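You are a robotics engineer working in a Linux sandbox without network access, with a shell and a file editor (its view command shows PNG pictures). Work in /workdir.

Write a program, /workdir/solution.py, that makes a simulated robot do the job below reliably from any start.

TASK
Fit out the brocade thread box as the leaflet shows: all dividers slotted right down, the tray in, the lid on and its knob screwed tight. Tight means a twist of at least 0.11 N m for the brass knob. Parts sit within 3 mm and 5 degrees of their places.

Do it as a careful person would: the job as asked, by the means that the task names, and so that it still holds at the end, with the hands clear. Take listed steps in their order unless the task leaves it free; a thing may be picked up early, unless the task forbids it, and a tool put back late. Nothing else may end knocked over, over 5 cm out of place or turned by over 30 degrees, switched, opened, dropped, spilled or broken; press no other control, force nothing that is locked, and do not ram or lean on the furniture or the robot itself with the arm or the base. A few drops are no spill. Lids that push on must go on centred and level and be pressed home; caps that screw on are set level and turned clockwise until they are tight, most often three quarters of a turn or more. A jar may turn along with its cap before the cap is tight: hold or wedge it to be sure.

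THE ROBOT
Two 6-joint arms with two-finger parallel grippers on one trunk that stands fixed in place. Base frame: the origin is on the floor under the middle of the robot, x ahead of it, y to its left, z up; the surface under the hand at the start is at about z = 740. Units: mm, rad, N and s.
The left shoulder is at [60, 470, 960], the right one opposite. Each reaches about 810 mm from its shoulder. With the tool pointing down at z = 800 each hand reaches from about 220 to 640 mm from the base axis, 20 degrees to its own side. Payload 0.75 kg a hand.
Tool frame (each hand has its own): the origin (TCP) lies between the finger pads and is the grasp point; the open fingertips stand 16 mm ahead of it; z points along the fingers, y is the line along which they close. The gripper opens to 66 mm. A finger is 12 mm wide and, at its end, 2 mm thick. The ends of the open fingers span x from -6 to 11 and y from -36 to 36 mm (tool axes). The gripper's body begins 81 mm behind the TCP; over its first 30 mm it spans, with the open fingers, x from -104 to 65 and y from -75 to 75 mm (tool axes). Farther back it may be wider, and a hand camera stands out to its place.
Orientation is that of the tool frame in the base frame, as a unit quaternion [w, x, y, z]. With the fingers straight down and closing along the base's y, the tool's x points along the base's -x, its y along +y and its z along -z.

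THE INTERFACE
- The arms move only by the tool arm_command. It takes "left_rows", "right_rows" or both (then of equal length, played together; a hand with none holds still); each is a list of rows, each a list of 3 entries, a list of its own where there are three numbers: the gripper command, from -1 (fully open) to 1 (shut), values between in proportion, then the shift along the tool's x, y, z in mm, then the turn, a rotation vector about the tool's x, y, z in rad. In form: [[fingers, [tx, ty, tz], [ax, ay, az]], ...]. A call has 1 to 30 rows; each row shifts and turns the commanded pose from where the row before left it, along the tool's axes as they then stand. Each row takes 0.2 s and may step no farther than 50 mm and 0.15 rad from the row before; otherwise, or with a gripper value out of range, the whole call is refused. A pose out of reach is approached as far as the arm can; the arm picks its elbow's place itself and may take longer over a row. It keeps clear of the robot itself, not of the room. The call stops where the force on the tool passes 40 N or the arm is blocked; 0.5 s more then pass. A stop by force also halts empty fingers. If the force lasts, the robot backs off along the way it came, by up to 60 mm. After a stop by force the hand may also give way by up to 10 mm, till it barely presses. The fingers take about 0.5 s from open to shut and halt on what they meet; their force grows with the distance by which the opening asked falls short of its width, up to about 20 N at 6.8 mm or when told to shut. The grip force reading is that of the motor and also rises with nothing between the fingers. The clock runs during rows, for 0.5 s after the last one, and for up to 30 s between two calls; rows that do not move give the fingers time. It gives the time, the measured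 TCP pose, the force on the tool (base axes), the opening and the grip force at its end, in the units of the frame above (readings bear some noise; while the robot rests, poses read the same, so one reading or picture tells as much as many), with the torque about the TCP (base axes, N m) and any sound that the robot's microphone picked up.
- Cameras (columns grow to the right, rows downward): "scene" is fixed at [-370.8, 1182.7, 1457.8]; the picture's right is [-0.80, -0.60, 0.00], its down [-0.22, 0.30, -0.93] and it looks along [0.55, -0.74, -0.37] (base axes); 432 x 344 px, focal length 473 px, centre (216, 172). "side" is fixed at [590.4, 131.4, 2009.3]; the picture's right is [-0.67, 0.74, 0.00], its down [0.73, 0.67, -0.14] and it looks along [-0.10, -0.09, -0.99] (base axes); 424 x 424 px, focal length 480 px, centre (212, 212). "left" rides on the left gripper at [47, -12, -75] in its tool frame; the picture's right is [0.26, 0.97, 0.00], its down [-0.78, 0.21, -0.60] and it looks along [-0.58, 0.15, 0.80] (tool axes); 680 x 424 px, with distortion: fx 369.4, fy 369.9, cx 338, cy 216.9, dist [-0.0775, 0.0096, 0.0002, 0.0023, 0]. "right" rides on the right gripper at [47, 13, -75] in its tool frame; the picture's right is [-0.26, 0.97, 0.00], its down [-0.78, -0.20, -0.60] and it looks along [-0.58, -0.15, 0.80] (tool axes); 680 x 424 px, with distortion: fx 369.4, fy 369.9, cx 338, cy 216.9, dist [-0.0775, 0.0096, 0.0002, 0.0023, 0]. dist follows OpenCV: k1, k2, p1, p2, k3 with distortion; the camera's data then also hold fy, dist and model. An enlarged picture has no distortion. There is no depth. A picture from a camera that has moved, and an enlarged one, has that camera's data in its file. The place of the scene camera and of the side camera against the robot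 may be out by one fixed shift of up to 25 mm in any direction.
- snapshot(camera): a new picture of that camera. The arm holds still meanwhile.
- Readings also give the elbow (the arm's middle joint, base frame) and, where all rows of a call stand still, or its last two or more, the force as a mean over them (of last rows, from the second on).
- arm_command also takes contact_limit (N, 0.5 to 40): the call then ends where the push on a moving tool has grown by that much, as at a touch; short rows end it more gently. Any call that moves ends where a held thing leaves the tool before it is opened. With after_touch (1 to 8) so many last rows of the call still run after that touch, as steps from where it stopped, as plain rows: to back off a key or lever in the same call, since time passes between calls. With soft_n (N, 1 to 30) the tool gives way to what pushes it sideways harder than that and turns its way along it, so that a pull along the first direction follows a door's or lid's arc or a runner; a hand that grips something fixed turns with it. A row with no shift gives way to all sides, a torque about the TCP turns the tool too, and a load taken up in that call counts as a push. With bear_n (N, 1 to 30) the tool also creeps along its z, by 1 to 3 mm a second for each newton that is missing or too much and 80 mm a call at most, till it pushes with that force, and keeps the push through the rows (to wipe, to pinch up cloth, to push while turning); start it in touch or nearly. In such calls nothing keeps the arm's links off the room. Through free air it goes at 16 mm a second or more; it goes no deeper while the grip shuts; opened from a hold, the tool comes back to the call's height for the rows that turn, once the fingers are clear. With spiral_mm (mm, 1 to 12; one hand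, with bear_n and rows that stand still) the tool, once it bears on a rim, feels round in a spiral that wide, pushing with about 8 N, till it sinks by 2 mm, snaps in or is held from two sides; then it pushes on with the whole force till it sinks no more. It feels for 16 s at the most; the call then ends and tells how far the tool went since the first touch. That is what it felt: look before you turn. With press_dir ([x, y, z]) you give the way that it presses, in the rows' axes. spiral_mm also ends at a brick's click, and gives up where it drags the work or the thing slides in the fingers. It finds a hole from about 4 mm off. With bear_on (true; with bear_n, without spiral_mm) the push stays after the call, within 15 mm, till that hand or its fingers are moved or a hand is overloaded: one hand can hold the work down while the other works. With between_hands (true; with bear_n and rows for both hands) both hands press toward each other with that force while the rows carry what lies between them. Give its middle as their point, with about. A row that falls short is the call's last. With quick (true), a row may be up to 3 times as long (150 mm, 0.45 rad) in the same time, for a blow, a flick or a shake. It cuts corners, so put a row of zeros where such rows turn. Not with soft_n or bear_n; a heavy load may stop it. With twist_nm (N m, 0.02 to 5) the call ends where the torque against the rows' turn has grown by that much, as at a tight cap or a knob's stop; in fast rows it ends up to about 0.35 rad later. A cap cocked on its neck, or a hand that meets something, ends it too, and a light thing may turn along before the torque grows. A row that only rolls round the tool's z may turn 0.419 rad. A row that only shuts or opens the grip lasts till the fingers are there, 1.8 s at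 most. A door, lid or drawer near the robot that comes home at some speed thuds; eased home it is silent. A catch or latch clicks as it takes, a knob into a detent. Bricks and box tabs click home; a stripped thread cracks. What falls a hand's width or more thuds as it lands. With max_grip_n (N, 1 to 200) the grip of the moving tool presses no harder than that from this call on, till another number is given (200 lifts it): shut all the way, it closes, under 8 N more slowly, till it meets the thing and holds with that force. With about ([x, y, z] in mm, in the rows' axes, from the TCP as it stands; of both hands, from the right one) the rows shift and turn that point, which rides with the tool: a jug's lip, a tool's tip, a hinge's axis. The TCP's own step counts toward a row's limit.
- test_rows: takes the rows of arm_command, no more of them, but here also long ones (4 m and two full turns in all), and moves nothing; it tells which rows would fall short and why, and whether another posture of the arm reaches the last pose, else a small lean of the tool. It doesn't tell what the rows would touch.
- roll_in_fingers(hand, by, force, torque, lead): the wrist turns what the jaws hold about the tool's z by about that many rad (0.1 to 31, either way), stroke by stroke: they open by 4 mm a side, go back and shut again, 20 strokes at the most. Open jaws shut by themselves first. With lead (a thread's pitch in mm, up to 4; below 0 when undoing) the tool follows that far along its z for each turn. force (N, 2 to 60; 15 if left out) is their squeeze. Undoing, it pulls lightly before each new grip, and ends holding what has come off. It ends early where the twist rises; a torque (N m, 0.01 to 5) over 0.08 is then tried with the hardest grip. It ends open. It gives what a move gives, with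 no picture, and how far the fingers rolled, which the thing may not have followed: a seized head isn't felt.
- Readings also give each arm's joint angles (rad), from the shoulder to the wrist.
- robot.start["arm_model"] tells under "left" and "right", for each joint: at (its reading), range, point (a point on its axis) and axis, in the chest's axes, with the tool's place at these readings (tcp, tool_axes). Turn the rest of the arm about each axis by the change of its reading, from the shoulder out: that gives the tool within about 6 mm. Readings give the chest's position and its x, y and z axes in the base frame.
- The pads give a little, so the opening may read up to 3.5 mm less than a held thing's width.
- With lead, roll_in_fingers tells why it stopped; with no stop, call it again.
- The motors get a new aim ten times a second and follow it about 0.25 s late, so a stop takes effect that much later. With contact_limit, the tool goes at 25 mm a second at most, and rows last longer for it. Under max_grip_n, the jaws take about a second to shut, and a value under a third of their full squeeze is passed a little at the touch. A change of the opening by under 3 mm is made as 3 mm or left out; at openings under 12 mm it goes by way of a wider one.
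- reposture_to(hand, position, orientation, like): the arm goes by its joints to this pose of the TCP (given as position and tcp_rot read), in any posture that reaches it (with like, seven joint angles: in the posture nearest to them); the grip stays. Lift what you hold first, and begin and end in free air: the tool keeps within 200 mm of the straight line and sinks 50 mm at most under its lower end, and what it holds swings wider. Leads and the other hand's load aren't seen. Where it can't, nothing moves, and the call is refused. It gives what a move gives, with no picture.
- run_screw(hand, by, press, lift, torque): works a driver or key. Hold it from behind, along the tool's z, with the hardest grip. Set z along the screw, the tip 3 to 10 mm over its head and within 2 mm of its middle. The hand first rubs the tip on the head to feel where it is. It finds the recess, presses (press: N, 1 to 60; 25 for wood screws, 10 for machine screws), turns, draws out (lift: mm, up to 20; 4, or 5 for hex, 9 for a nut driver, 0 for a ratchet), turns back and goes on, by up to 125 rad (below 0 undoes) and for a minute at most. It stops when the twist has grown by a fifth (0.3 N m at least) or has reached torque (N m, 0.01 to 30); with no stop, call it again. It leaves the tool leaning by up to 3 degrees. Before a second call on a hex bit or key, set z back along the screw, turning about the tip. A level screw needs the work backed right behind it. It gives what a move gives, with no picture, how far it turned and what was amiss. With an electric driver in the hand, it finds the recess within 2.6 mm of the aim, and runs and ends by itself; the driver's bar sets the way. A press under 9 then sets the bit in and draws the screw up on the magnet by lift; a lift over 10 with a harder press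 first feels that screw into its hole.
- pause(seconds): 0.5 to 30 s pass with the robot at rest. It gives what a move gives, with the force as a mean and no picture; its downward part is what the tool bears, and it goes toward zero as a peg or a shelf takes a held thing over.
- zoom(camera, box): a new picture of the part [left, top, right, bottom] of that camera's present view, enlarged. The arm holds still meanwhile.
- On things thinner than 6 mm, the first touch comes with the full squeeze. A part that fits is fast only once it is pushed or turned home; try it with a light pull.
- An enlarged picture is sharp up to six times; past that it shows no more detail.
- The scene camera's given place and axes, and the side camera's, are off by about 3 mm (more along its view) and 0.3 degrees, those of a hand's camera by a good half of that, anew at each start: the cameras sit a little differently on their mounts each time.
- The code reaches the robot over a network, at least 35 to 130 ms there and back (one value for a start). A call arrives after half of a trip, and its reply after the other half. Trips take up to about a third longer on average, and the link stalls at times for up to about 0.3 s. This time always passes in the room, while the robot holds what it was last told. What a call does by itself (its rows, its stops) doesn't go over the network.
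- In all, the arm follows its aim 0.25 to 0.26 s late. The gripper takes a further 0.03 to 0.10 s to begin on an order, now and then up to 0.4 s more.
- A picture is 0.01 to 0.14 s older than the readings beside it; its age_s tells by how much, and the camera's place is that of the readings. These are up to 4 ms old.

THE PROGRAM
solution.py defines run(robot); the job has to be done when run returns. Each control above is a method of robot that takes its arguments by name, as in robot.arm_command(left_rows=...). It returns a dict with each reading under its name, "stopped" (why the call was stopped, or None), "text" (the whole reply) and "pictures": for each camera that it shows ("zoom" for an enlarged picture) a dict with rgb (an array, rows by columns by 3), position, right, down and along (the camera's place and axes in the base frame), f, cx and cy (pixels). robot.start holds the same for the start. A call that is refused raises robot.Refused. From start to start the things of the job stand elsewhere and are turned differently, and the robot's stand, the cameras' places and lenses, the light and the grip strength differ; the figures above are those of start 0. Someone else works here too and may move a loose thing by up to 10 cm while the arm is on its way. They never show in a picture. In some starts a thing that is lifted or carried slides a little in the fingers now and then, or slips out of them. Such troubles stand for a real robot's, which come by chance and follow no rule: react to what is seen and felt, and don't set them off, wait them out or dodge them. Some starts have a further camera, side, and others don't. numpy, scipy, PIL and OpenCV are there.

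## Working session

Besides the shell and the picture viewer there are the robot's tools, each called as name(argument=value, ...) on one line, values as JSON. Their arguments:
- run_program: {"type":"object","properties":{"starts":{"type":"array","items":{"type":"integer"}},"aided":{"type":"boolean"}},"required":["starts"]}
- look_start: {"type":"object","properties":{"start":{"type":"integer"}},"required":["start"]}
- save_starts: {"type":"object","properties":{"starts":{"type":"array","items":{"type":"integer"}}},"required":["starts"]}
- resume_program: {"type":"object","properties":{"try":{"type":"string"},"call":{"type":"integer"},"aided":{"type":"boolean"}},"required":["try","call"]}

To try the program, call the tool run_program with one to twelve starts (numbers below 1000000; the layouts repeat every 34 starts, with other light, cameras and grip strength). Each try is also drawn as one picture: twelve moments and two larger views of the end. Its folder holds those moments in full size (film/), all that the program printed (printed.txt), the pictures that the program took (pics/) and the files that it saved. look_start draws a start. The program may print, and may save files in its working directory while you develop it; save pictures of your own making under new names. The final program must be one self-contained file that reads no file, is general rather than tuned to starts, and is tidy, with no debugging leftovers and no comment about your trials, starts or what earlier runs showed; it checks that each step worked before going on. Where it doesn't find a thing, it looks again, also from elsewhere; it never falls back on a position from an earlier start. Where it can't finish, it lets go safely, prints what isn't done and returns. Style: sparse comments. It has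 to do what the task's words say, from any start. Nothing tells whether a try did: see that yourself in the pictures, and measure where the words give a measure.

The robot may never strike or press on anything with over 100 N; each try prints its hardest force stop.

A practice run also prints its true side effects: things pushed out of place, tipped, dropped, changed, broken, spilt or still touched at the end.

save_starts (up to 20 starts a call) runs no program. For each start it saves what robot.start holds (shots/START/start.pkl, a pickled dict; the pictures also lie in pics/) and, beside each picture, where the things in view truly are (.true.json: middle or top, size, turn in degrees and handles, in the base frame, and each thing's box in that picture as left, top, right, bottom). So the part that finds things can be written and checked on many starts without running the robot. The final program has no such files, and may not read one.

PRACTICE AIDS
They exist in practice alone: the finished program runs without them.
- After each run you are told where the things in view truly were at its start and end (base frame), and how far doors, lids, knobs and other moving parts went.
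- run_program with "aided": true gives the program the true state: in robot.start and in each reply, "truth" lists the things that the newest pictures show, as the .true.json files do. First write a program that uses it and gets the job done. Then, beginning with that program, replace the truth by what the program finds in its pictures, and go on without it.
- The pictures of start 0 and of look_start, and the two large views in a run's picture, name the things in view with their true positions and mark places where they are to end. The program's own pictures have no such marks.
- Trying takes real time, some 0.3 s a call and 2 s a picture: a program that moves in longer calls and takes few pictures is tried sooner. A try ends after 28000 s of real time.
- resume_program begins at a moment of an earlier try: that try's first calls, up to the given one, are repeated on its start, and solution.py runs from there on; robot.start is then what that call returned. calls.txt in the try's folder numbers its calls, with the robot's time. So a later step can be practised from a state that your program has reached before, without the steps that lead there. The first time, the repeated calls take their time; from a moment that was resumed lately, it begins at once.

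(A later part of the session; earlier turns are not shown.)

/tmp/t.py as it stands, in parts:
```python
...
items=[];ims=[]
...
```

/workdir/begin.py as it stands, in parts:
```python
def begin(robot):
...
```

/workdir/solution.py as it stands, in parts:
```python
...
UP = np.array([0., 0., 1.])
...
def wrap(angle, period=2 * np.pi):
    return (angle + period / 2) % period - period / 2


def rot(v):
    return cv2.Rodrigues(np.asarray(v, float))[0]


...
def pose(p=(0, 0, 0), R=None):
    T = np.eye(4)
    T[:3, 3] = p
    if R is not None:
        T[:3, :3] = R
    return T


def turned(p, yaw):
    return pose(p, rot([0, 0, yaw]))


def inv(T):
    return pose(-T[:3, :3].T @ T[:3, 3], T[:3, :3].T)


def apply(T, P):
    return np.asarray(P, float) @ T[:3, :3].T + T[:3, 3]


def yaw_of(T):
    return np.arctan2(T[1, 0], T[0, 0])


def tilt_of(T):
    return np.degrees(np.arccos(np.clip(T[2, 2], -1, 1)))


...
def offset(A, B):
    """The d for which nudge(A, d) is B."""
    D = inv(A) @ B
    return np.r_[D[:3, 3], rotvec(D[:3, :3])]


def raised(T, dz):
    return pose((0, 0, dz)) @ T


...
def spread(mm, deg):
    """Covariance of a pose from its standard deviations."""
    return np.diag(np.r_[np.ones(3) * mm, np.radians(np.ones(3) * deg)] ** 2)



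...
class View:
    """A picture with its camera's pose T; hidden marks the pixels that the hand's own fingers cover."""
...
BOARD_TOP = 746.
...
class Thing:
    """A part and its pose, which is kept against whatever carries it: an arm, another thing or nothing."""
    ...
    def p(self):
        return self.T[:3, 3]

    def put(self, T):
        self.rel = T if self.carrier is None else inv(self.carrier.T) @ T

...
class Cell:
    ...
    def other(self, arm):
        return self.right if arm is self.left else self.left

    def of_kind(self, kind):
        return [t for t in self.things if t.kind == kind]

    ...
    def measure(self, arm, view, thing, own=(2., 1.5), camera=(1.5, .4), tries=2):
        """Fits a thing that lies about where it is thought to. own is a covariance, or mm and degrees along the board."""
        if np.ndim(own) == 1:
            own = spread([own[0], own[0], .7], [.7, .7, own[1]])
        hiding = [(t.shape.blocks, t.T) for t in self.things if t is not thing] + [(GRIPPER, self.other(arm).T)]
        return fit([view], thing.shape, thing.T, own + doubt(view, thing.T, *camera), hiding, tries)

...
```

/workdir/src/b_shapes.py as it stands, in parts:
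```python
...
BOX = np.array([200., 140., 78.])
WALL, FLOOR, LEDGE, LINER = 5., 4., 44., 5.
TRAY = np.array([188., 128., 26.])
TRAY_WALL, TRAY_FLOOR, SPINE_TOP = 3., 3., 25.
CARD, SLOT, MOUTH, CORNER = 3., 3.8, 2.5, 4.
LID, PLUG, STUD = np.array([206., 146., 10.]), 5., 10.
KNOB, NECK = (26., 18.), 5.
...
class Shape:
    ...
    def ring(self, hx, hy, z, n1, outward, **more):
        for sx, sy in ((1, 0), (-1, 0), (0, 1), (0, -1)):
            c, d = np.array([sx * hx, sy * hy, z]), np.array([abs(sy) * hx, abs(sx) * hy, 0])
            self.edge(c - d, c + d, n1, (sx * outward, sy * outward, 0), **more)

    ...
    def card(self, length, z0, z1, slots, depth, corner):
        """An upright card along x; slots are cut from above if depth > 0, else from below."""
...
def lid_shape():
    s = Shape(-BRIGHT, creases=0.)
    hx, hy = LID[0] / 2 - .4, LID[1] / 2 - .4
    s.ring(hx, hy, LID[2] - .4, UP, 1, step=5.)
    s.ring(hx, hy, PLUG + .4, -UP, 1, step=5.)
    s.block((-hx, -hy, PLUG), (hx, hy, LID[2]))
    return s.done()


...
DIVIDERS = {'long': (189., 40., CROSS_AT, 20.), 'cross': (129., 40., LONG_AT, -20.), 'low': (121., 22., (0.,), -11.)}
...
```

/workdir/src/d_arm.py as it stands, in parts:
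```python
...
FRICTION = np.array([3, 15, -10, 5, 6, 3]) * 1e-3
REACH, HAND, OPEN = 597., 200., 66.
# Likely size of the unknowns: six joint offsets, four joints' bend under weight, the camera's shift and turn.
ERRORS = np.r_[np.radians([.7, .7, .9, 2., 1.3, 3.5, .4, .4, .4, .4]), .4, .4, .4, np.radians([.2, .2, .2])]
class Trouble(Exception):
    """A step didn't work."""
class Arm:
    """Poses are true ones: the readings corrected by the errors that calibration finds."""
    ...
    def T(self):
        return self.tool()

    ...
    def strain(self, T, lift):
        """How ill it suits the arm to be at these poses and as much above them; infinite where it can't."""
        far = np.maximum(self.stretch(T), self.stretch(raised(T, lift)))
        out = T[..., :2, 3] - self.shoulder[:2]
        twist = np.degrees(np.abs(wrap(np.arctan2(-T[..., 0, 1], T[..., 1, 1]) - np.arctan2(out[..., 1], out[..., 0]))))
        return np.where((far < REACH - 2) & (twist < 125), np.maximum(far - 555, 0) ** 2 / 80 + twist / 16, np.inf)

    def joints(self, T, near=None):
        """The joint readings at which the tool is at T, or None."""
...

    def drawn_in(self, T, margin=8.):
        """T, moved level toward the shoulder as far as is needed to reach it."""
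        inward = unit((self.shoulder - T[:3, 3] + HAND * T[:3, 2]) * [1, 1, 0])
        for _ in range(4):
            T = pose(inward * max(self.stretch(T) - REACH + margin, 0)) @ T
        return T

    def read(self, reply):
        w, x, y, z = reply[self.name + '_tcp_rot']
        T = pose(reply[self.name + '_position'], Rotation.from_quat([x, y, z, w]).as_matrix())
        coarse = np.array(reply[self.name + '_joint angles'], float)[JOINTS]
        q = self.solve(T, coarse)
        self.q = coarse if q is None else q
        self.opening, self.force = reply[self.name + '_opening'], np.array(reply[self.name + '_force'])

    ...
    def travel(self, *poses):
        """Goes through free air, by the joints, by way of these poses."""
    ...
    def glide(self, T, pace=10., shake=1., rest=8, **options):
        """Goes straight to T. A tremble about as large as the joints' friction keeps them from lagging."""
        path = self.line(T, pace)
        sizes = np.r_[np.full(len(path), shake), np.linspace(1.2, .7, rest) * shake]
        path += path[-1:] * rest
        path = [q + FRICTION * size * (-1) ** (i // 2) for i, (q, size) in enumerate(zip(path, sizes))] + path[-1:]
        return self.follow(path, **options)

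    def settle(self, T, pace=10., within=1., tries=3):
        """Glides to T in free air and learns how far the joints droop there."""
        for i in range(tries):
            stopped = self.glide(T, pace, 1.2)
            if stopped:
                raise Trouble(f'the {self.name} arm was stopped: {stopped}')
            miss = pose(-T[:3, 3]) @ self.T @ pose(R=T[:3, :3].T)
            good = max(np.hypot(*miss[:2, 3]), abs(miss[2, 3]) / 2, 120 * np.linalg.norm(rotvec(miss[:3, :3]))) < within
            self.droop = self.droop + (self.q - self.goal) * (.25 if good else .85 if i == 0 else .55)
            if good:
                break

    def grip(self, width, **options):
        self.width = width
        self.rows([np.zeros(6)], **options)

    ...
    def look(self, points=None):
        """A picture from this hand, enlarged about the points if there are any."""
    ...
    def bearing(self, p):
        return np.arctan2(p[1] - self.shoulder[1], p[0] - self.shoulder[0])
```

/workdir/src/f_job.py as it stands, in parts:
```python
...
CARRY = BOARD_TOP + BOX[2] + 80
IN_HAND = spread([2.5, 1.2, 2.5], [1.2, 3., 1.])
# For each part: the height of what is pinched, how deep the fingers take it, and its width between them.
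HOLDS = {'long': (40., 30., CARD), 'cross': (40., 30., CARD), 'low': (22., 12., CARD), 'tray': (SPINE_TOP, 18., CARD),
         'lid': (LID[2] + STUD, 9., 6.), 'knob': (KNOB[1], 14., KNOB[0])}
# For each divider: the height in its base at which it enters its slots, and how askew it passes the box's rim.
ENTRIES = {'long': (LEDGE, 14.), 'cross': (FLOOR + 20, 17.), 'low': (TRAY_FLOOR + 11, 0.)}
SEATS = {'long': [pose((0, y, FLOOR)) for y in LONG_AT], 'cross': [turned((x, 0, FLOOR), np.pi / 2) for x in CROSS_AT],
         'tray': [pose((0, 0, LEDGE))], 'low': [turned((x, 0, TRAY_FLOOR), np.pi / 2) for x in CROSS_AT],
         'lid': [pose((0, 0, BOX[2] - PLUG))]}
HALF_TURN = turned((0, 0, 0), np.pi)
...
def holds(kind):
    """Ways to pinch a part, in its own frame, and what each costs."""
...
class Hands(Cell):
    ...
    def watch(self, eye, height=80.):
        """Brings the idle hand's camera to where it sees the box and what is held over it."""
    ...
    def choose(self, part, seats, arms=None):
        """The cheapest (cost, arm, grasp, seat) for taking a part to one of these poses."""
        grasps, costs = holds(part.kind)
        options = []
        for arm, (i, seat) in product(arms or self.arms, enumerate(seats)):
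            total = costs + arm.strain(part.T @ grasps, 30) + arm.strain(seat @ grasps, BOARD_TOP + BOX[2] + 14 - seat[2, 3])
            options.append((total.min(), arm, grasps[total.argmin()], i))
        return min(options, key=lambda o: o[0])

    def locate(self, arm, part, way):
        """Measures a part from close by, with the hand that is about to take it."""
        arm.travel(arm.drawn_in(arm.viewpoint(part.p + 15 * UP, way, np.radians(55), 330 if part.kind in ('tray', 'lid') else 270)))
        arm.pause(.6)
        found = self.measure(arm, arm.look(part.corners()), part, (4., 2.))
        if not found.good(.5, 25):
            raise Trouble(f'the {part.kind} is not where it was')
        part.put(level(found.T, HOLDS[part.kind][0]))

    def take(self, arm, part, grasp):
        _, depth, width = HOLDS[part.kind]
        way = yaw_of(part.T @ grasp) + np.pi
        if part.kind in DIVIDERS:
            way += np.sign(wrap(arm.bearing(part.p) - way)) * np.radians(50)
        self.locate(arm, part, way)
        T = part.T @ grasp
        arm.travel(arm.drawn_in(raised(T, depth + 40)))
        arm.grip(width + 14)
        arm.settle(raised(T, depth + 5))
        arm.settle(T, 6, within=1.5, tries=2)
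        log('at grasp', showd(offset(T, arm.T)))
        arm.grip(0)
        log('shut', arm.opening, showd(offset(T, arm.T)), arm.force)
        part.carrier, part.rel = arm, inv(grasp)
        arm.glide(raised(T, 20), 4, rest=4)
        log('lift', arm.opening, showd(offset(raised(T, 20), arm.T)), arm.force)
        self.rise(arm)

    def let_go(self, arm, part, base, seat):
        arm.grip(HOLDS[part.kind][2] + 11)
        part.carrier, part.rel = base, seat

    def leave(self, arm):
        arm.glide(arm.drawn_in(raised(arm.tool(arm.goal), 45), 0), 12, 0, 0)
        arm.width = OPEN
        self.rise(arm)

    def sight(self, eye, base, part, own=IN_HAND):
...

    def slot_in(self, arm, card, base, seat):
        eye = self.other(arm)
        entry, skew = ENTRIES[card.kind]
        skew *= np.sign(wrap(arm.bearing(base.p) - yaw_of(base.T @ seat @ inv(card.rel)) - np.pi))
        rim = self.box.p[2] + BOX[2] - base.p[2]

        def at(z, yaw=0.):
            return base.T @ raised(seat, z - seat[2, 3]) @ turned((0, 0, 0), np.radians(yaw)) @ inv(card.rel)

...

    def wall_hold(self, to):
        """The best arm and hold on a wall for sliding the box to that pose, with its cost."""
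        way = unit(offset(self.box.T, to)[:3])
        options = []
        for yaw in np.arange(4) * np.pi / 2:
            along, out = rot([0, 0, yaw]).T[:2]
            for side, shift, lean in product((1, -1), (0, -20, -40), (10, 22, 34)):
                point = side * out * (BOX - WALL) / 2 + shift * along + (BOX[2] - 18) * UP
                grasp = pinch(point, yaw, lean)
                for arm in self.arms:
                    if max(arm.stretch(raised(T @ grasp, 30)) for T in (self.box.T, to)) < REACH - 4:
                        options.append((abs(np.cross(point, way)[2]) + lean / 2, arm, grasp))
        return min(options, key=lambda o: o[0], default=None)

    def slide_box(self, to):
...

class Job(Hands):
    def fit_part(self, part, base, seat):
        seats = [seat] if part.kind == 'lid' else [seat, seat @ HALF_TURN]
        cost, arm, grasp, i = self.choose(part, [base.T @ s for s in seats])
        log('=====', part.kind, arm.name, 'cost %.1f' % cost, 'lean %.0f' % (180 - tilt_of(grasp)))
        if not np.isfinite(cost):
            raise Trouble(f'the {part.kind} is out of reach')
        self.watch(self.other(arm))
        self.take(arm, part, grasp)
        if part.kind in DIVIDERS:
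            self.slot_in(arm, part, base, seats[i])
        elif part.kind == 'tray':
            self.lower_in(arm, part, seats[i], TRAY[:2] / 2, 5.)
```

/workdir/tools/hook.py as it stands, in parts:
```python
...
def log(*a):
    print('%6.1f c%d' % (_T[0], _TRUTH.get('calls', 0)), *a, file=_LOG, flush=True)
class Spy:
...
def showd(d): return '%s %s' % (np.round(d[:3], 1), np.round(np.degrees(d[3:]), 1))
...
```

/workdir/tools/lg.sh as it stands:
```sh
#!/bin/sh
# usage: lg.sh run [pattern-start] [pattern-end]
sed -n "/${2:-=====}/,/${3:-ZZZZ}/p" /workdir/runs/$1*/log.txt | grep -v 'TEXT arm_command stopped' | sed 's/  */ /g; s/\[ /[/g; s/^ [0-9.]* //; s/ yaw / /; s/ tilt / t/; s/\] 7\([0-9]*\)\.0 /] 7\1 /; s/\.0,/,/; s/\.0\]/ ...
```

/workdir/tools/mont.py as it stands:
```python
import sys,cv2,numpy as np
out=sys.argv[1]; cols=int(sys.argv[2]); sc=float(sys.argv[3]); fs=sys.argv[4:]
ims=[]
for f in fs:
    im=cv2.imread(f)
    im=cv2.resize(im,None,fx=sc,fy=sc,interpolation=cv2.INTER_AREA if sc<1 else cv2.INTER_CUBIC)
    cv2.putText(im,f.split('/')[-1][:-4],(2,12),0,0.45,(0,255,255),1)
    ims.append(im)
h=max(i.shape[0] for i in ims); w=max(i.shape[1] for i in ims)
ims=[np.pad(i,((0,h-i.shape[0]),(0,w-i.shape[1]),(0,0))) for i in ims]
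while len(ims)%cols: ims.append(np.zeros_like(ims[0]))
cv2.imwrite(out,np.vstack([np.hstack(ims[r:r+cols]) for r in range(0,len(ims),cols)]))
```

View /tmp/m.png

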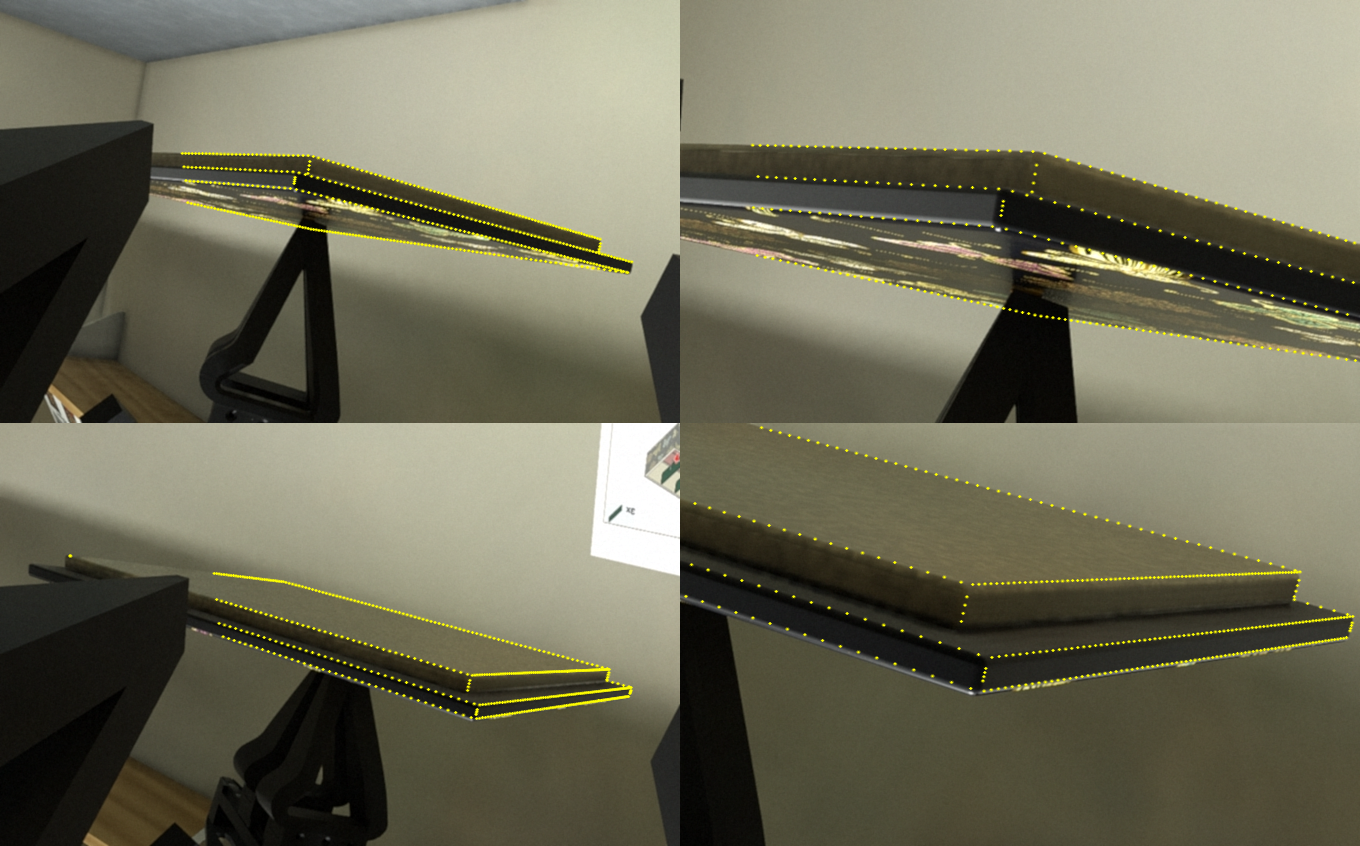

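```bash
cd /workdir && cp -r src src_v2 && python3 - <<'E'
import re
s=open('src/b_shapes.py').read()
s=s.replace("LID, PLUG, STUD = np.array([206., 146., 10.]), 5., 10.","LID, PLUG, STUD = np.array([206., 146., 10.]), 6., 10.")
s=s.replace("""    s.ring(hx, hy, LID[2] - .4, UP, 1, step=5.)
    s.ring(hx, hy, PLUG + .4, -UP, 1, step=5.)
""","""    s.ring(hx, hy, LID[2], UP, 1, step=5.)
    s.ring(hx, hy, PLUG, -UP, 1, step=5.)
""").replace("    hx, hy = LID[0] / 2 - .4, LID[1] / 2 - .4\n","    hx, hy = LID[:2] / 2\n")
open('src/b_shapes.py','w').write(s)

s=open('src/d_arm.py').read()
a=s.index("    def settle("); b=s.index("    def grip(")
s=s[:a]+'''    def settle(self, T, pace=10., within=(1., 1., 2., .5, .5, .5), tries=3, frame=None):
        """Glides to T and learns how far the joints droop there, till the frame is within so many mm and degrees.

        Returns False if the hand has come down on something."""
        frame = pose(T[:3, 3]) if frame is None else frame
        for i in range(tries):
            if self.glide(T, pace, 1.2) or self.force[2] > TOUCH:
                return False
            miss = offset(frame, self.T @ inv(T) @ frame)
            good = (np.abs(np.r_[miss[:3], np.degrees(miss[3:])]) < within).all()
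            log('   settle', i, showd(miss), self.force)  #dev
            self.droop = self.droop + (self.q - self.goal) * (.25 if good else (.75, .5, .35)[min(i, 2)])
            if good:
                break
        return True

'''+s[b:]
s=s.replace("REACH, HAND, OPEN = 597., 200., 66.","REACH, HAND, OPEN = 597., 200., 66.\nTOUCH = 6.")
s=s.replace('''    def drawn_in(''','''    def can(self, *poses):
        return all(self.joints(T) is not None for T in poses)

    def drawn_in(''')
open('src/d_arm.py','w').write(s)

s=open('src/f_job.py').read()
a=s.index("        grasps, costs = holds(part.kind)\n        options = []"); b=s.index("    def locate(")
s=s[:a]+'''        grasps, costs = holds(part.kind)
        options = []
        for arm, (i, seat) in product(arms or self.arms, enumerate(seats)):
            lift = BOARD_TOP + BOX[2] + 14 - min(seat[2, 3], BOARD_TOP + BOX[2])
            total = costs + arm.strain(part.T @ grasps, 30) + arm.strain(seat @ grasps, lift)
            options += [(cost, arm, grasp, i) for cost, grasp in zip(total, grasps) if np.isfinite(cost)]
        for cost, arm, grasp, i in sorted(options, key=lambda o: o[0]):
            if arm.can(*[arm.drawn_in(raised(T @ grasp, z)) for T in (part.T, seats[i]) for z in (0, 130)]):
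                return cost, arm, grasp, i
        raise Trouble(f'the {part.kind} is out of reach')

'''+s[b:]
s=s.replace("        arm.settle(T, 6, within=1.5, tries=2)\n","        arm.settle(T, 6, (1.5, 1.5, 1.5, 1, 1, 1))\n")
a=s.index("    def slot_in("); b=s.index("    def wall_hold(")
s=s[:a]+'''    def bring(self, part, T, pace=5., within=(1., 1., 2., .6, .6, .4), tries=2):
        """Settles the hand so that the part in it is at T."""
        return part.carrier.settle(T @ inv(part.rel), pace, within, tries, T)

    def slot_in(self, arm, card, base, seat):
        """Lines a divider up at the mouths of its slots and lets it slide down them."""
        eye = self.other(arm)
        entry, skew = ENTRIES[card.kind]
        skew *= np.sign(wrap(arm.bearing(base.p) - yaw_of(base.T @ seat @ inv(card.rel)) - np.pi))
        rim = self.box.p[2] + BOX[2] - base.p[2]

        def at(z, yaw=0.):
            return base.T @ raised(seat, z - seat[2, 3]) @ turned((0, 0, 0), np.radians(yaw))

        def tell(s):  #dev
            log(s, showd(offset(base.T @ seat, card.T)), arm.force, arm.opening)  #dev
        arm.travel(arm.drawn_in(at(rim + 50, skew) @ inv(card.rel)))
        self.bring(card, at(rim + 12, skew), 10, (2, 2, 3, 1, 1, 1))
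        self.sight(eye, base, card)
        tell('hover')  #dev
        if skew:
            self.bring(card, at(rim + 4, skew), tries=1)
            self.bring(card, at(LEDGE + 6, skew))
            tell('ledge')  #dev
            self.bring(card, at(LEDGE + 6), 8, tries=1)
            self.sight(eye, base, card, STEADY)
            tell('square seen')  #dev
        self.bring(card, at(entry + 4), within=(1, .8, 2, 1, 1, .4))
        self.bring(card, at(entry), within=(1, .7, 1.8, 1, 1, .4), tries=6)
        tell('in')  #dev
        held, (top, depth, _) = card.rel, HOLDS[card.kind]
        over = at(min(entry, seat[2, 3] + depth + 5) if card.kind == 'long' else seat[2, 3] + depth + 5)
        self.let_go(arm, card, base, seat)
        for _ in range(4):
            if card.kind != 'long' or _:
                arm.settle(over @ inv(held), 5, (2, .7, 1.8, 1, 1, .4), 4, over)
            arm.grip(0)
            log('feel', arm.opening, showd(offset(over, arm.T @ held)))  #dev
            if arm.opening < 1:
                break
            arm.glide(raised(over, -4) @ inv(held), 2, rest=4)
            arm.grip(CARD + 11)
        self.leave(arm)
        self.sight(eye, base, card, spread([1, 1, 4], [1, 1, 2]))
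        tell('left')  #dev

    def lower_in(self, arm, part, seat, dip):
        """Sets the tray or the lid into the box: one corner first, then level along each of the two walls there."""
        eye, box = self.other(arm), self.box
        half = TRAY[:2] / 2
        signs = np.sign(apply(inv(box.T), arm.shoulder)[:2])
        corner = seat[:3, :3].T @ np.r_[signs * half, 0]
        tilt = np.array([-signs[1] / half[1], signs[0] / half[0], 0]) * (dip + 5) / 2

        def at(z, gaps, shares):
            place = np.r_[signs * (BOX[:2] / 2 - WALL - gaps), z]
            return box.T @ pose(place, rot(tilt * np.r_[shares, 0]) @ seat[:3, :3]) @ pose(-corner)

        def tell(s):  #dev
            log(s, showd(offset(box.T @ seat, part.T)), arm.force, arm.opening)  #dev
        arm.travel(arm.drawn_in(at(BOX[2] + 50, 1, (0, 0)) @ inv(part.rel)))
        self.bring(part, at(BOX[2] + 25, 1, (0, 0)), 10, (2, 2, 3, 1, 1, 1))
        self.sight(eye, box, part)
        tell('hover')  #dev
        self.bring(part, at(BOX[2] + 6, 4, (1, 1)), 8)
        self.sight(eye, box, part, STEADY)
        tell('tilted')  #dev
        low = BOX[2] - dip
        self.bring(part, at(low, 4, (1, 1)), 4, (1.2, 1.2, 1.5, .6, .6, .3), 5)
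        tell('dipped')  #dev
        for gaps, shares in (((4, -1), (1, 1)), ((4, -3), (0, 1)), ((-1, -2.5), (0, 1)), ((-3, -2.5), (0, 0))):
            arm.glide(at(low, np.array(gaps), shares) @ inv(part.rel), 1.5, rest=2)
            tell(f'stage {gaps} {shares}')  #dev
        self.sight(eye, box, part)
        tell('level seen')  #dev
        if part.kind == 'tray':
            self.bring(part, box.T @ raised(seat, 4), 4, tries=1)
            tell('down')  #dev
        self.let_go(arm, part, box, seat)
        self.leave(arm)
        self.sight(eye, box, part, spread([1, 1, 4], [1, 1, 1]))
        tell('left')  #dev

'''+s[b:]
s=s.replace("IN_HAND = spread([2.5, 1.2, 2.5], [1.2, 3., 1.])","IN_HAND, STEADY = spread([2.5, 1.2, 2.5], [1.2, 3., 1.]), spread([.8, .5, .8], [.5, 1.5, .4])")
s=s.replace("'long': (LEDGE, 14.), 'cross': (FLOOR + 20, 17.), 'low': (TRAY_FLOOR + 11, 0.)","'long': (LEDGE - .5, 14.), 'cross': (FLOOR + 19.5, 17.), 'low': (TRAY_FLOOR + 13.5, 0.)")
a=s.index("class Job(")
s=s[:a]+'''class Job(Hands):
    def fit_part(self, part, base, seat):
        seats = [seat, seat @ HALF_TURN]
        cost, arm, grasp, i = self.choose(part, [base.T @ s for s in seats])
        log('=====', part.kind, arm.name, 'cost %.1f' % cost, 'lean %.0f' % (180 - tilt_of(grasp)))  #dev
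        self.watch(self.other(arm))
        self.take(arm, part, grasp)
        if part.kind in DIVIDERS:
            self.slot_in(arm, part, base, seats[i])
        else:
            self.lower_in(arm, part, seats[i], 8. if part.kind == 'tray' else 5.)
'''
open('src/f_job.py','w').write(s)

s=open('tools/hook.py').read()
s+='''
def checkpoint(c, name=''):
    import base64, zlib
    idx = lambda o: None if o is None else ('arm', c.arms.index(o)) if o in c.arms else ('thing', c.things.index(o))
    arms = [{k: v for k, v in a.__dict__.items() if k not in ('robot', 'lens')} for a in c.arms]
    lens = [{k: v for k, v in a.lens.__dict__.items() if k in ('h', 'w', 'f', 'c', 'dist', 'T')} for a in c.arms]
    things = [({k: v for k, v in t.__dict__.items() if k not in ('shape', 'carrier')}, idx(t.carrier)) for t in c.things]
    rest = {k: (('ref', idx(v)) if isinstance(v, (Thing, Arm)) else v) for k, v in c.__dict__.items() if k not in ('robot', 'arms', 'things')}
    n = _TRUTH.get('calls', 0)
    open('state%04d.b64' % n, 'w').write(base64.b64encode(zlib.compress(_pk.dumps((arms, lens, things, rest, n, _N[0])))).decode())
    log('CHECKPOINT', n, name)
def restore(robot, text):
    import base64, zlib
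    arms, lens, things, rest, n, v = _pk.loads(zlib.decompress(base64.b64decode(text)))
    _TRUTH['calls'] = n; _N[0] = v
    c = Job.__new__(Job); c.robot = robot; c.arms = []
    for d, l in zip(arms, lens):
        a = Arm.__new__(Arm); a.__dict__.update(d); a.robot = robot; a.lens = View.__new__(View); a.lens.__dict__.update(l); c.arms.append(a)
    c.things = [Thing(d['kind'], d['rel']) for d, _ in things]
    get = lambda i: None if i is None else (c.arms if i[0] == 'arm' else c.things)[i[1]]
    for t, (d, i) in zip(c.things, things): t.__dict__.update(d); t.carrier = get(i)
    for k, v in rest.items(): setattr(c, k, get(v[1]) if isinstance(v, tuple) and v[:1] == ('ref',) else v)
    return c
'''
open('tools/hook.py','w').write(s)
E
cat > mk.sh <<'E'
#!/bin/sh
# usage: mk.sh [expfile] [statefile]
cd /workdir; cat src/[a-g]_*.py tools/hook.py begin.py ${1:-exp.py} > solution.py
[ -n "$2" ] && echo "STATE='$(cat $2)'" >> solution.py
python3 -m py_compile solution.py
E
cat > exp.py <<'E'
def run(robot):
    c=begin(Spy(robot)); L,R=c.arms; box=c.box
    c.slide_box(turned((432,30,box.p[2]),yaw_of(box.T)))
    c.watch(R); f=c.measure(R,R.look(),box,(6,5)); box.put(f.T)
    tray=c.of_kind('tray')[0]; lid=c.of_kind('lid')[0]
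    for kind in ('long','cross','tray','low','lid'):
        checkpoint(c,kind)
        parts=sorted(c.of_kind(kind),key=lambda t:t.p[0])
        base=tray if kind=='low' else box
        seats=sorted(SEATS[kind],key=lambda s:-np.linalg.norm((base.T@s)[:3,3]-R.shoulder))
        for part,seat in zip(parts,seats): c.fit_part(part,base,seat)
    checkpoint(c,'knob')
E
./mk.sh
```

```text
(no output)
```

run_program(starts=[28], aided=true)

```text
start 28: the program ran to its end; ended at 842 s after 405 calls; force stops 0; side effects: none; picture: runs/022_start28/film.png
truly, at the start (base frame, mm): low divider middle [315.0, 350.0, 757.0], turned -90.0 degrees; cross divider middle [355.0, 350.0, 766.0], turned -90.0 degrees; low divider middle [395.0, 350.0, 757.0], turned -90.0 degrees; cross divider middle [435.0, 350.0, 766.0], turned -90.0 degrees; long divider middle [475.0, 350.0, 766.0], turned -90.0 degrees; low divider middle [515.0, 350.0, 757.0], turned -90.0 degrees; cross divider middle [555.0, 350.0, 766.0], turned -90.0 degrees; long divider middle [595.0, 350.0, 766.0], turned -90.0 degrees; lift-out tray middle [365.0, -170.0, 759.0], turned -87.0 degrees; brocade lid middle [545.0, -170.0, 768.0], turned -92.0 degrees; brass knob middle [286.0, 6.0, 755.0], turned -95.0 degrees; brocade thread box middle [475.0, 90.0, 785.0], turned -90.0 degrees; cartonnage board middle [455.0, 90.0, 749.0], turned -90.0 degrees
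truly, at the end (base frame, mm): low divider middle [438.0, 70.0, 791.0], turned 0.0 degrees; cross divider middle [437.0, 81.0, 770.0], turned 1.0 degrees; low divider middle [437.0, 22.0, 791.0], turned 0.0 degrees; cross divider middle [438.0, 35.0, 770.0], turned 1.0 degrees; long divider middle [460.0, 35.0, 770.0], turned -90.0 degrees; low divider middle [437.0, -24.0, 791.0], turned 0.0 degrees; cross divider middle [438.0, -13.0, 770.0], turned 1.0 degrees; long divider middle [416.0, 35.0, 770.0], turned -90.0 degrees; lift-out tray middle [330.0, -222.0, 759.0], turned -88.0 degrees; brocade lid middle [441.0, 37.0, 833.0], turned -92.0 degrees; brass knob middle [287.0, 6.0, 755.0], turned -95.0 degrees; brocade thread box middle [438.0, 35.0, 785.0], turned -90.0 degrees; cartonnage board middle [457.0, 90.0, 749.0], turned -90.0 degrees; thread box leaflet middle [769.0, 12.0, 873.0], turned -91.0 degrees
```

```bash
cd /workdir && sh tools/lg.sh 022 | grep -v 'settle' | grep -E '=====|feel| in |left |tray|lid|stage|STOP|TEXT|dipped|shut' | cut -c1-150 | head -90
```

```text
c85 ===== long left cost 10.2 lean 15
c97 shut 2.3 [0.4 0.2 -0.3] [-0.1 0.2 0.1] [1.9 0.1 -0.4]
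c111 in [-0.2 0.3 40.6] [0. -0.1 0.1] [-1.3 1.8 1. ] 2.3
c113 feel 0.0 [-0.1 0.5 5.7] [0. -0.1 0. ]
c116 left [-0. 0.1 -0.2] [0.2 0.1 0.1] [0.4 -0.5 -1.7] 66.1
c116 ===== long left cost 7.3 lean 9
c129 shut 2.3 [-0.3 -0.1 -0.4] [-0. -0.1 0.2] [-1.3 0.4 0.2]
c144 in [-0.1 -0.6 39. ] [-0. -0.1 -0.2] [1.6 -1.3 -1.1] 2.3
c146 feel 0.0 [-0.1 -0.6 4.1] [-0. -0.1 -0.2]
c149 left [0.1 0.2 -0.2] [0.4 0.1 0.1] [1.2 -0.8 -1.8] 65.7
c149 ===== cross left cost 7.1 lean 9
c161 shut 2.3 [-0.5 -0.6 -0.7] [-0.2 0. -0.1] [0.6 0.4 -0.2]
c178 in [0.2 0.6 19.1] [-0. -0.1 0.2] [-1.5 0.9 -0.9] 2.3
c181 feel 0.0 [-0.1 0.4 -1. ] [0.1 -0.1 -0.3]
c184 left [0.2 -0.2 -0.2] [-0.4 -0. 0.2] [0.7 -0.4 -2.4] 65.7
c184 ===== cross left cost 9.1 lean 12
c197 shut 2.3 [-0.5 0.7 -0.8] [0.1 0.1 -0.1] [0.2 -1. 0.2]
c211 in [-0.4 -0.3 17.9] [-0.1 0. -0. ] [0.8 -2.1 -0.3] 2.3
c215 feel 0.0 [-0.3 -0.2 0.5] [0. -0. 0.3]
c218 left [-0. 0.2 -0.3] [0.2 0.1 0.1] [0.3 -0.5 -2.7] 66.1
c218 ===== cross left cost 24.2 lean 24
c231 shut 2.3 [0.8 -0.2 -0.1] [-0.1 0.1 -0.1] [1.1 -0.2 0.2]
c244 in [-0.1 0.5 19.2] [0. -0. 0.] [-1.6 1.8 -1.1] 2.3
c247 feel 0.0 [1.1 -0.6 2.1] [-0.2 -0.3 0. ]
c250 left [0.3 -0.2 -0.4] [0.2 0.1 0. ] [-0.1 0.9 -1.3] 66.1
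c250 CHECKPOINT 250 tray
c250 ===== tray right cost 16.7 lean 24
c255 fit v043 tray 0.61/245 [361.6 -173.8 745.5] -88.2 t0.3 step [0.3 1.6 0.1] [0.3 -0.1 -0.1] true [365, -170] 746 -87.0 0
c262 shut 0.0 [0. -1.1 -0.3] [0. 0. 0.2] [-0.3 -0.5 -1.3]
c268 fit v044 tray 0.21/74 [442.5 38.1 855.7] -91.0 t0.5 step [-8.6 2.9 1.9] [-0.6 0.2 -0.5] true [330, -222] 746 -87.0 0
c271 fit v045 tray 0.20/75 [437.5 32.6 843.8] -89.5 t5.7 step [-0.9 -0.6 -1. ] [-0.4 -1.8 0.4] true [330, -222] 746 -87.0 0
c272 dipped [-2.7 2.7 39.8] [5.8 4. -0. ] [-2.8 -2.2 -0.5] 0.0
c273 stage (4, -1) (1, 1) [-4.1 -3.3 36.7] [5.5 3.7 -0.1] [3.3 4.3 -0.2] 0.0
c274 stage (4, -3) (0, 1) [-3.5 -4.2 36.7] [0.2 4. 0.1] [-3.7 -5.1 -0.8] 0.0
c275 stage (-1, -2.5) (0, 1) [1.4 -5.7 31.1] [-0.3 3.6 0.1] [-1.4 -0.1 -0.4] 0.0
c276 stage (-3, -2.5) (0, 0) [2.2 -2.3 31.5] [0.4 0.2 -0.1] [-4. -4.3 -0.6] 0.0
c277 fit v046 tray 0.24/75 [436.1 22.2 823.4] -89.5 t2.3 step [4.8 1.6 3. ] [0.2 1.8 1. ] true [330, -222] 746 -87.0 0
c282 fit v047 tray 0.20/85 [436.9 30.3 791.5] -90.0 t1.1 step [-1.3 -0.1 2.7] [1.1 0.2 0.3] true [330, -222] 746 -87.0 0
c282 left [0. 0. 0.] [0. 0. 0.] [2.3 2.7 -1.6] 66.1
c282 ===== low left cost 7.0 lean 9
c294 shut 2.7 [-0.3 0.1 0.6] [0.1 -0.1 -0.1] [0.3 -0.5 -1. ]
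c300 fit v049 tray 0.23/92 [437.9 28. 790. ] -90.4 t0.8 step [0.4 0.5 0.8] [0.9 -0.2 -0.1] true [330, -222] 746 -87.0 0
c303 in [-0.1 0. 13.6] [-0.1 -0.1 -0. ] [2.3 -3.1 -0.2] 2.7
c307 feel 0.0 [-0.4 0.2 0.2] [0.2 -0. -0.1]
c310 fit v050 tray 0.21/93 [437.7 28.1 790.2] -90.4 t0.8 step [0.4 0.3 1. ] [0.8 -0.1 -0.1] true [330, -222] 746 -87.0 0
c310 left [0.3 -0.5 -3.3] [0.2 0.1 -0.1] [0.5 0.4 -2.9] 66.1
c310 ===== low left cost 8.9 lean 12
c322 shut 2.7 [-0.1 0.9 0.2] [-0. -0.1 0. ] [0.2 0.7 0.3]
c328 fit v052 tray 0.23/74 [438.2 28.3 790.3] -90.5 t1.0 step [0.3 0.5 1.3] [1. 0. -0.2] true [330, -222] 746 -88.0 0
c336 in [-0.8 -0.1 12.4] [0. -0. -0.1] [1.2 -1.8 -0.5] 2.7
c340 feel 0.0 [-0.8 -0.2 1.9] [-0.2 0.1 -0.2]
c343 fit v053 tray 0.21/73 [437.2 28.8 789.6] -90.4 t0.1 step [-0.2 -0.3 0.4] [0.2 0.2 -0. ] true [330, -222] 746 -88.0 0
c343 left [0. 0. 0.] [0. 0. 0.] [0.9 0. -3.1] 65.7
c343 ===== low left cost 23.0 lean 24
c355 shut 2.3 [-0.2 0.1 -0. ] [-0.1 -0.1 0.3] [2.5 -0.5 0.1]
c361 fit v055 tray 0.26/40 [437.5 27.7 789.4] -90.4 t0.9 step [0.5 0.1 0.4] [0.6 -0.5 -0. ] true [330, -222] 746 -88.0 0
c366 in [-0.8 -0.1 12.9] [-0.1 0. -0.3] [3.1 -4.3 -0.2] 2.3
c370 feel 0.0 [-0.6 0. -1.4] [0.1 0.2 -0.1]
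c373 fit v056 tray 0.29/54 [436.7 28.8 788.8] -90.3 t0.4 step [-0.5 -0.7 -0.2] [-0.3 0.1 0. ] true [330, -222] 746 -88.0 0
c373 left [-0.8 0.2 -4.5] [0.1 0.1 -0.2] [0.4 -1.1 -1.9] 66.1
c373 CHECKPOINT 373 lid
c373 ===== lid right cost 7.5 lean 21
c378 fit v057 lid 0.82/110 [539.6 -180.1 759.4] -92.7 t0.6 step [3.2 -0.1 2. ] [0.6 0.1 0.4] true [546, -171] 758 -92.0 0
c385 shut 4.9 [0.9 0.4 1.2] [-0.2 -0.1 -0.2] [0.1 0.2 0.3]
c391 fit v058 lid 0.75/70 [434.9 25.7 843.4] -90.3 t2.3 step [0.8 -2.3 1.2] [2.7 1. 0.3] true [441, 34] 841.0 -90.0 1
c394 fit v059 lid 0.78/78 [437.4 35.7 840.4] -89.4 t6.2 step [-0.3 -0.5 0.1] [0.6 0.4 0.9] true [443, 43] 832.0 -90.0 3
c396 dipped [-2.4 2.7 11.3] [4.4 3.2 -0.1] [-1.4 -2.5 -2.8] 4.9
c397 stage (4, -1) (1, 1) [-3. -2. 8.3] [4.3 3.2 -0.1] [2.2 3.1 -2.6] 4.9
c398 stage (4, -3) (0, 1) [-3.1 -3.3 12.2] [0.5 3.4 -0.1] [-4.3 -6.5 -1.5] 4.9
c399 stage (-1, -2.5) (0, 1) [-0.5 -4.7 5.7] [0.2 3.2 0.4] [1.6 4.1 -1.2] 4.9
c400 stage (-3, -2.5) (0, 0) [2.2 -2.3 7.9] [0.3 0.5 -0.1] [-4.8 -6.4 -2.5] 4.9
c401 fit v060 lid 0.74/77 [436.3 34.8 827.9] -90.9 t3.4 step [-6.2 2.3 3.2] [-0.6 2.9 -0. ] true [441, 37] 819.0 -92.0 2
c405 fit v061 lid 0.71/80 [438.4 31.7 823.7] -91.2 t3.1 step [-0.9 2.1 7.1] [0.7 3.1 -0.5] true [441, 37] 818.0 -92.0 2
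c405 left [-0.9 2.1 7.1] [0.7 3.1 -0.5] [0.5 0.6 -1.9] 65.7
```

```bash
cd /workdir && sh tools/lg.sh 022 '===== lid' | cut -c1-170; rm -f /tmp/m.png; python3 tools/mont.py /tmp/m.png 2 1 runs/022_start28/v0{58,59,60,61}.jpg; sed -n 250,266p runs/022_start28/calls.txt | cut -c1-150
```

```text
c373 ===== lid right cost 7.5 lean 21
c378 fit v057 lid 0.82/110 [539.6 -180.1 759.4] -92.7 t0.6 step [3.2 -0.1 2. ] [0.6 0.1 0.4] true [546, -171] 758 -92.0 0
c381 settle 0 [-1.8 2.9 -1.9] [0.6 0.4 0.3] [0.9 -0.1 -1.6]
c382 settle 1 [-1.3 0.1 -0.3] [0. 0.3 -0.2] [-1.2 -1. -0.8]
c383 settle 2 [0.4 -1.4 -0.1] [-0.1 0.1 -0.4] [1.3 -0.2 0.4]
c384 settle 0 [-0.8 1. -1.2] [0.2 -0. 0.2] [-0.4 1.1 -1. ]
c384 at grasp [0.4 1.3 1.2] [-0.2 -0.2 -0.2]
c385 shut 4.9 [0.9 0.4 1.2] [-0.2 -0.1 -0.2] [0.1 0.2 0.3]
c386 lift 4.9 [1.6 0. 3.1] [-0.1 0.4 0.2] [4.1 1.7 -2.5]
c389 settle 0 [3.2 3.7 0.1] [0.5 -0.5 -0.3] [-0.7 0. -2.3]
c390 settle 1 [2.1 -0.3 -5.7] [-0.3 -0.5 -0.3] [-1.5 -1.6 -4.2]
c391 fit v058 box 0.87/160 [436.3 30.8 744.8] -90.7 t0.1 step [-2.7 -1.1 -0.1] [0.1 0.3 -0.4] true [437, 35] 746 -90.0 0
c391 fit v058 lid 0.75/70 [434.9 25.7 843.4] -90.3 t2.3 step [0.8 -2.3 1.2] [2.7 1. 0.3] true [441, 34] 841.0 -90.0 1
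c391 hover [4.9 -1.3 26.6] [2.3 0.2 0.3] [-1.5 -1.6 -4.2] 4.9
c392 settle 0 [1.3 0.2 -1.4] [-0.1 -0.3 -0.1] [0.9 0.8 -2.8]
c393 settle 1 [-2.2 -1. 1.4] [-0.1 0.2 0.2] [-0.3 0.6 -2.3]
c394 fit v059 box 0.78/146 [436.1 30.8 744.7] -90.7 t0.1 step [-0. -0.2 -0.2] [-0.1 -0.1 -0. ] true [437, 35] 746 -90.0 0
c394 fit v059 lid 0.78/78 [437.4 35.7 840.4] -89.4 t6.2 step [-0.3 -0.5 0.1] [0.6 0.4 0.9] true [443, 43] 832.0 -90.0 3
c394 tilted [-5. 1. 23.7] [5. 3.8 1.1] [-0.3 0.6 -2.3] 4.9
c395 settle 0 [-0.3 0.3 2. ] [0.1 0. 0.2] [-2.6 -2.7 -1.8]
c396 settle 1 [0.3 0.2 0.3] [-0. 0.1 -0.1] [-1.4 -2.5 -2.8]
c396 dipped [-2.4 2.7 11.3] [4.4 3.2 -0.1] [-1.4 -2.5 -2.8] 4.9
c397 stage (4, -1) (1, 1) [-3. -2. 8.3] [4.3 3.2 -0.1] [2.2 3.1 -2.6] 4.9
c398 stage (4, -3) (0, 1) [-3.1 -3.3 12.2] [0.5 3.4 -0.1] [-4.3 -6.5 -1.5] 4.9
c399 stage (-1, -2.5) (0, 1) [-0.5 -4.7 5.7] [0.2 3.2 0.4] [1.6 4.1 -1.2] 4.9
c400 stage (-3, -2.5) (0, 0) [2.2 -2.3 7.9] [0.3 0.5 -0.1] [-4.8 -6.4 -2.5] 4.9
c401 fit v060 box 0.80/65 [436.7 30.7 744.9] -90.7 t0.3 step [0.2 0.6 0.2] [-0.1 -0.2 0. ] true [438, 35] 746 -90.0 0
c401 fit v060 lid 0.74/77 [436.3 34.8 827.9] -90.9 t3.4 step [-6.2 2.3 3.2] [-0.6 2.9 -0. ] true [441, 37] 819.0 -92.0 2
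c401 level seen [-4. -0. 11.2] [-0.3 3.4 -0.2] [-4.8 -6.4 -2.5] 4.9
c405 fit v061 box 0.97/39 [436.9 30.8 744.7] -90.8 t0.1 step [0. 0.8 0.1] [-0. 0.1 -0.1] true [438, 35] 746 -90.0 0
c405 fit v061 lid 0.71/80 [438.4 31.7 823.7] -91.2 t3.1 step [-0.9 2.1 7.1] [0.7 3.1 -0.5] true [441, 37] 818.0 -92.0 2
c405 left [-0.9 2.1 7.1] [0.7 3.1 -0.5] [0.5 0.6 -1.9] 65.7
c405 CHECKPOINT 405 knob
250 514.0 s zoom
251 517.2 s arm_command
252 519.7 s arm_command
253 522.3 s arm_command
254 523.5 s pause
255 523.5 s zoom
256 526.2 s arm_command
257 527.5 s arm_command
258 530.7 s arm_command
259 533.3 s arm_command
260 535.9 s arm_command
261 539.1 s arm_command
262 540.3 s arm_command
263 542.9 s arm_command
264 544.7 s arm_command
265 547.5 s arm_command
266 550.4 s arm_command
```

View /tmp/m.png

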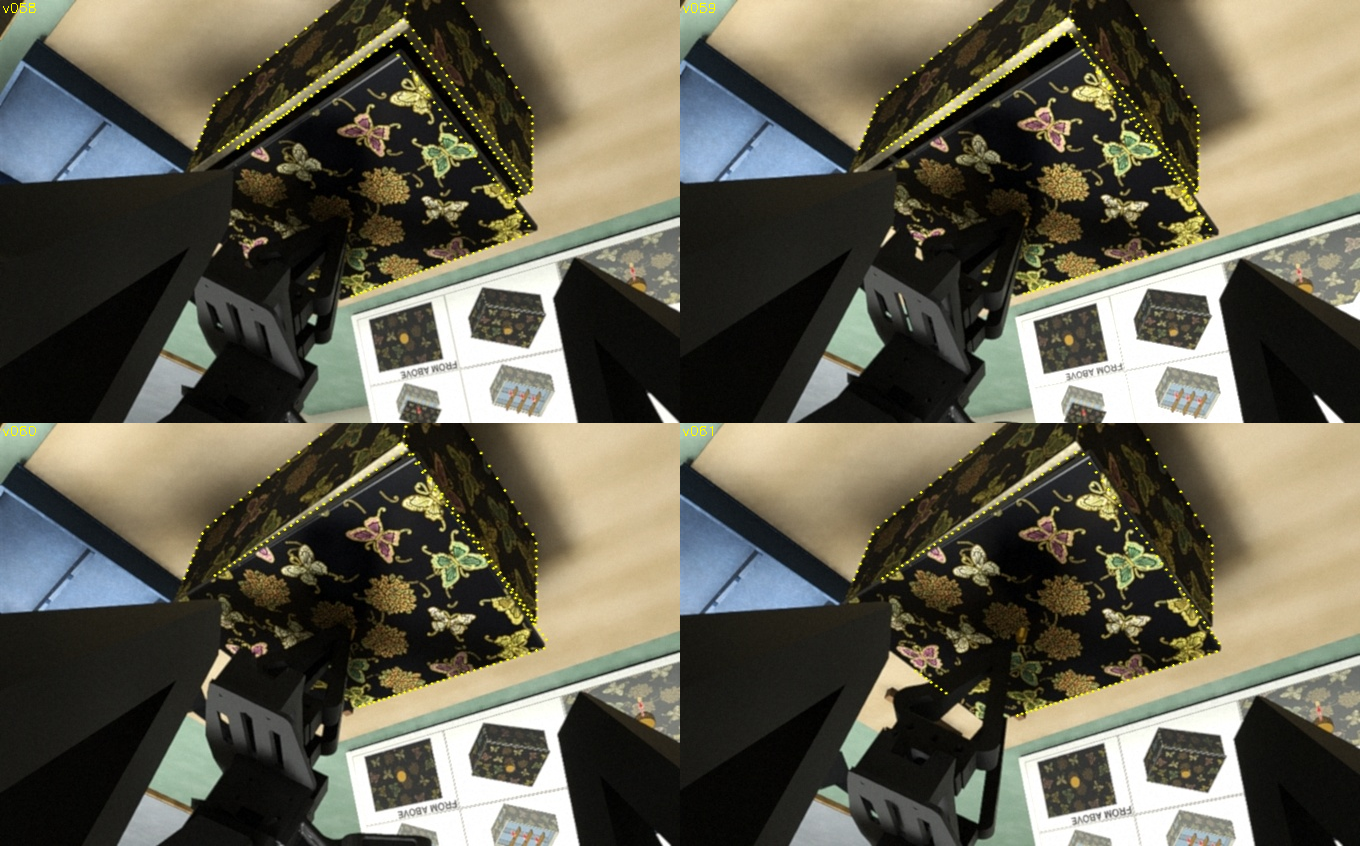

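```bash
cd /workdir && cat exp2.py; tail -32 runs/019_start28/log.txt | cut -c1-200; python3 - <<'E'
import re,numpy as np
np.set_printoptions(precision=2,suppress=True)
D={}
for l in open('/workdir/runs/022_start28/log.txt'):
    m=re.search(r'settle (\d) \[(.*?)\] \[(.*?)\]',l)
    if m: D.setdefault(int(m[1]),[]).append([float(x) for x in (m[2]+' '+m[3]).split()])
for k,v in D.items(): v=np.array(v); print(k,len(v),v.mean(0),v.std(0))
E
```

```text
def run(robot):
    robot=Spy(robot); c=Job(robot); out=[]
    rng=np.random.default_rng(1)
    for arm in c.arms:
        for p,yaw,lean in (((440,-20*arm.side,880),-arm.side*np.pi/2,24),((430,40*arm.side,880),0,12)):
            T=pinch(p,yaw,lean); log(arm.name,arm.stretch(T)); 
            T=arm.drawn_in(T,12); arm.travel(T); q0=arm.joints(T)
            def go(path,tag):
                arm.follow(path); out.append((arm.name,lean,tag,np.array(path[-1]),arm.q.copy(),arm.chain(arm.q)[1]))
            pat=np.array([1,1,-1,1,1,1.])
            for s in (-30,30,36,30,20,10,0,-10,-20,-30,-36,-30,-20,-10,0,10,20,30,32,34,35,36):
                go([q0+pat*s*1e-3]*3,'stair')
            for name,sizes in (('S1',np.linspace(1.2,.7,8)),('S2',np.linspace(1.8,.4,20))):
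                for i in range(9):
                    q=arm.joints(pose(rng.uniform(-5,5,3))@T,q0)
                    go([q]+[q+FRICTION*s*(-1)**(k//2) for k,s in enumerate(sizes)]+[q],name)
        c.park(arm)
    _pk.dump(out,open('fr.pkl','wb'))
   0.0 c0 left 567.7899668313796
  98.4 c41 left 556.6860015487775
 101.4 c43 TEXT arm_command the left wrist leant on something, up to 9 N
 102.2 c44 TEXT arm_command the left forearm leant on something, up to 4 N
 104.1 c46 TEXT arm_command the left wrist leant on something, up to 7 N
 105.3 c47 TEXT arm_command the left wrist leant on something, up to 8 N
 106.5 c48 TEXT arm_command the left wrist leant on something, up to 4 N
 127.8 c65 TEXT arm_command the left wrist leant on something, up to 11 N
 135.6 c68 TEXT arm_command the left wrist leant on something, up to 5 N
 143.3 c71 TEXT arm_command the left wrist leant on something, up to 7 N
 158.4 c75 TEXT arm_command the left wrist leant on something, up to 5 N
 168.3 c77 TEXT arm_command the left wrist leant on something, up to 5 N
 188.3 c81 TEXT arm_command the left wrist leant on something, up to 6 N
 194.3 c83 right 567.7899668313796
 288.9 c124 right 556.6860015487775
0 73 [ 0.28  0.35 -0.38  0.05 -0.08  0.02] [1.32 1.63 2.48 0.38 0.28 0.2 ]
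1 47 [-0.14 -0.03  0.29 -0.02  0.03  0.04] [0.9  0.99 2.82 0.23 0.21 0.18]
2 13 [-0.02 -0.29 -0.32 -0.03  0.06 -0.07] [0.71 0.7  1.1  0.13 0.15 0.2 ]
3 2 [ 0.7   0.7  -0.45  0.05 -0.1   0.1 ] [0.5  1.   1.35 0.15 0.1  0.  ]
4 2 [-0.45  1.1  -1.3   0.15  0.15  0.15] [0.65 0.5  0.9  0.15 0.25 0.05]
5 1 [-0.8 -0.1 -1.1  0.   0.  -0.1] [0. 0. 0. 0. 0. 0.]
```

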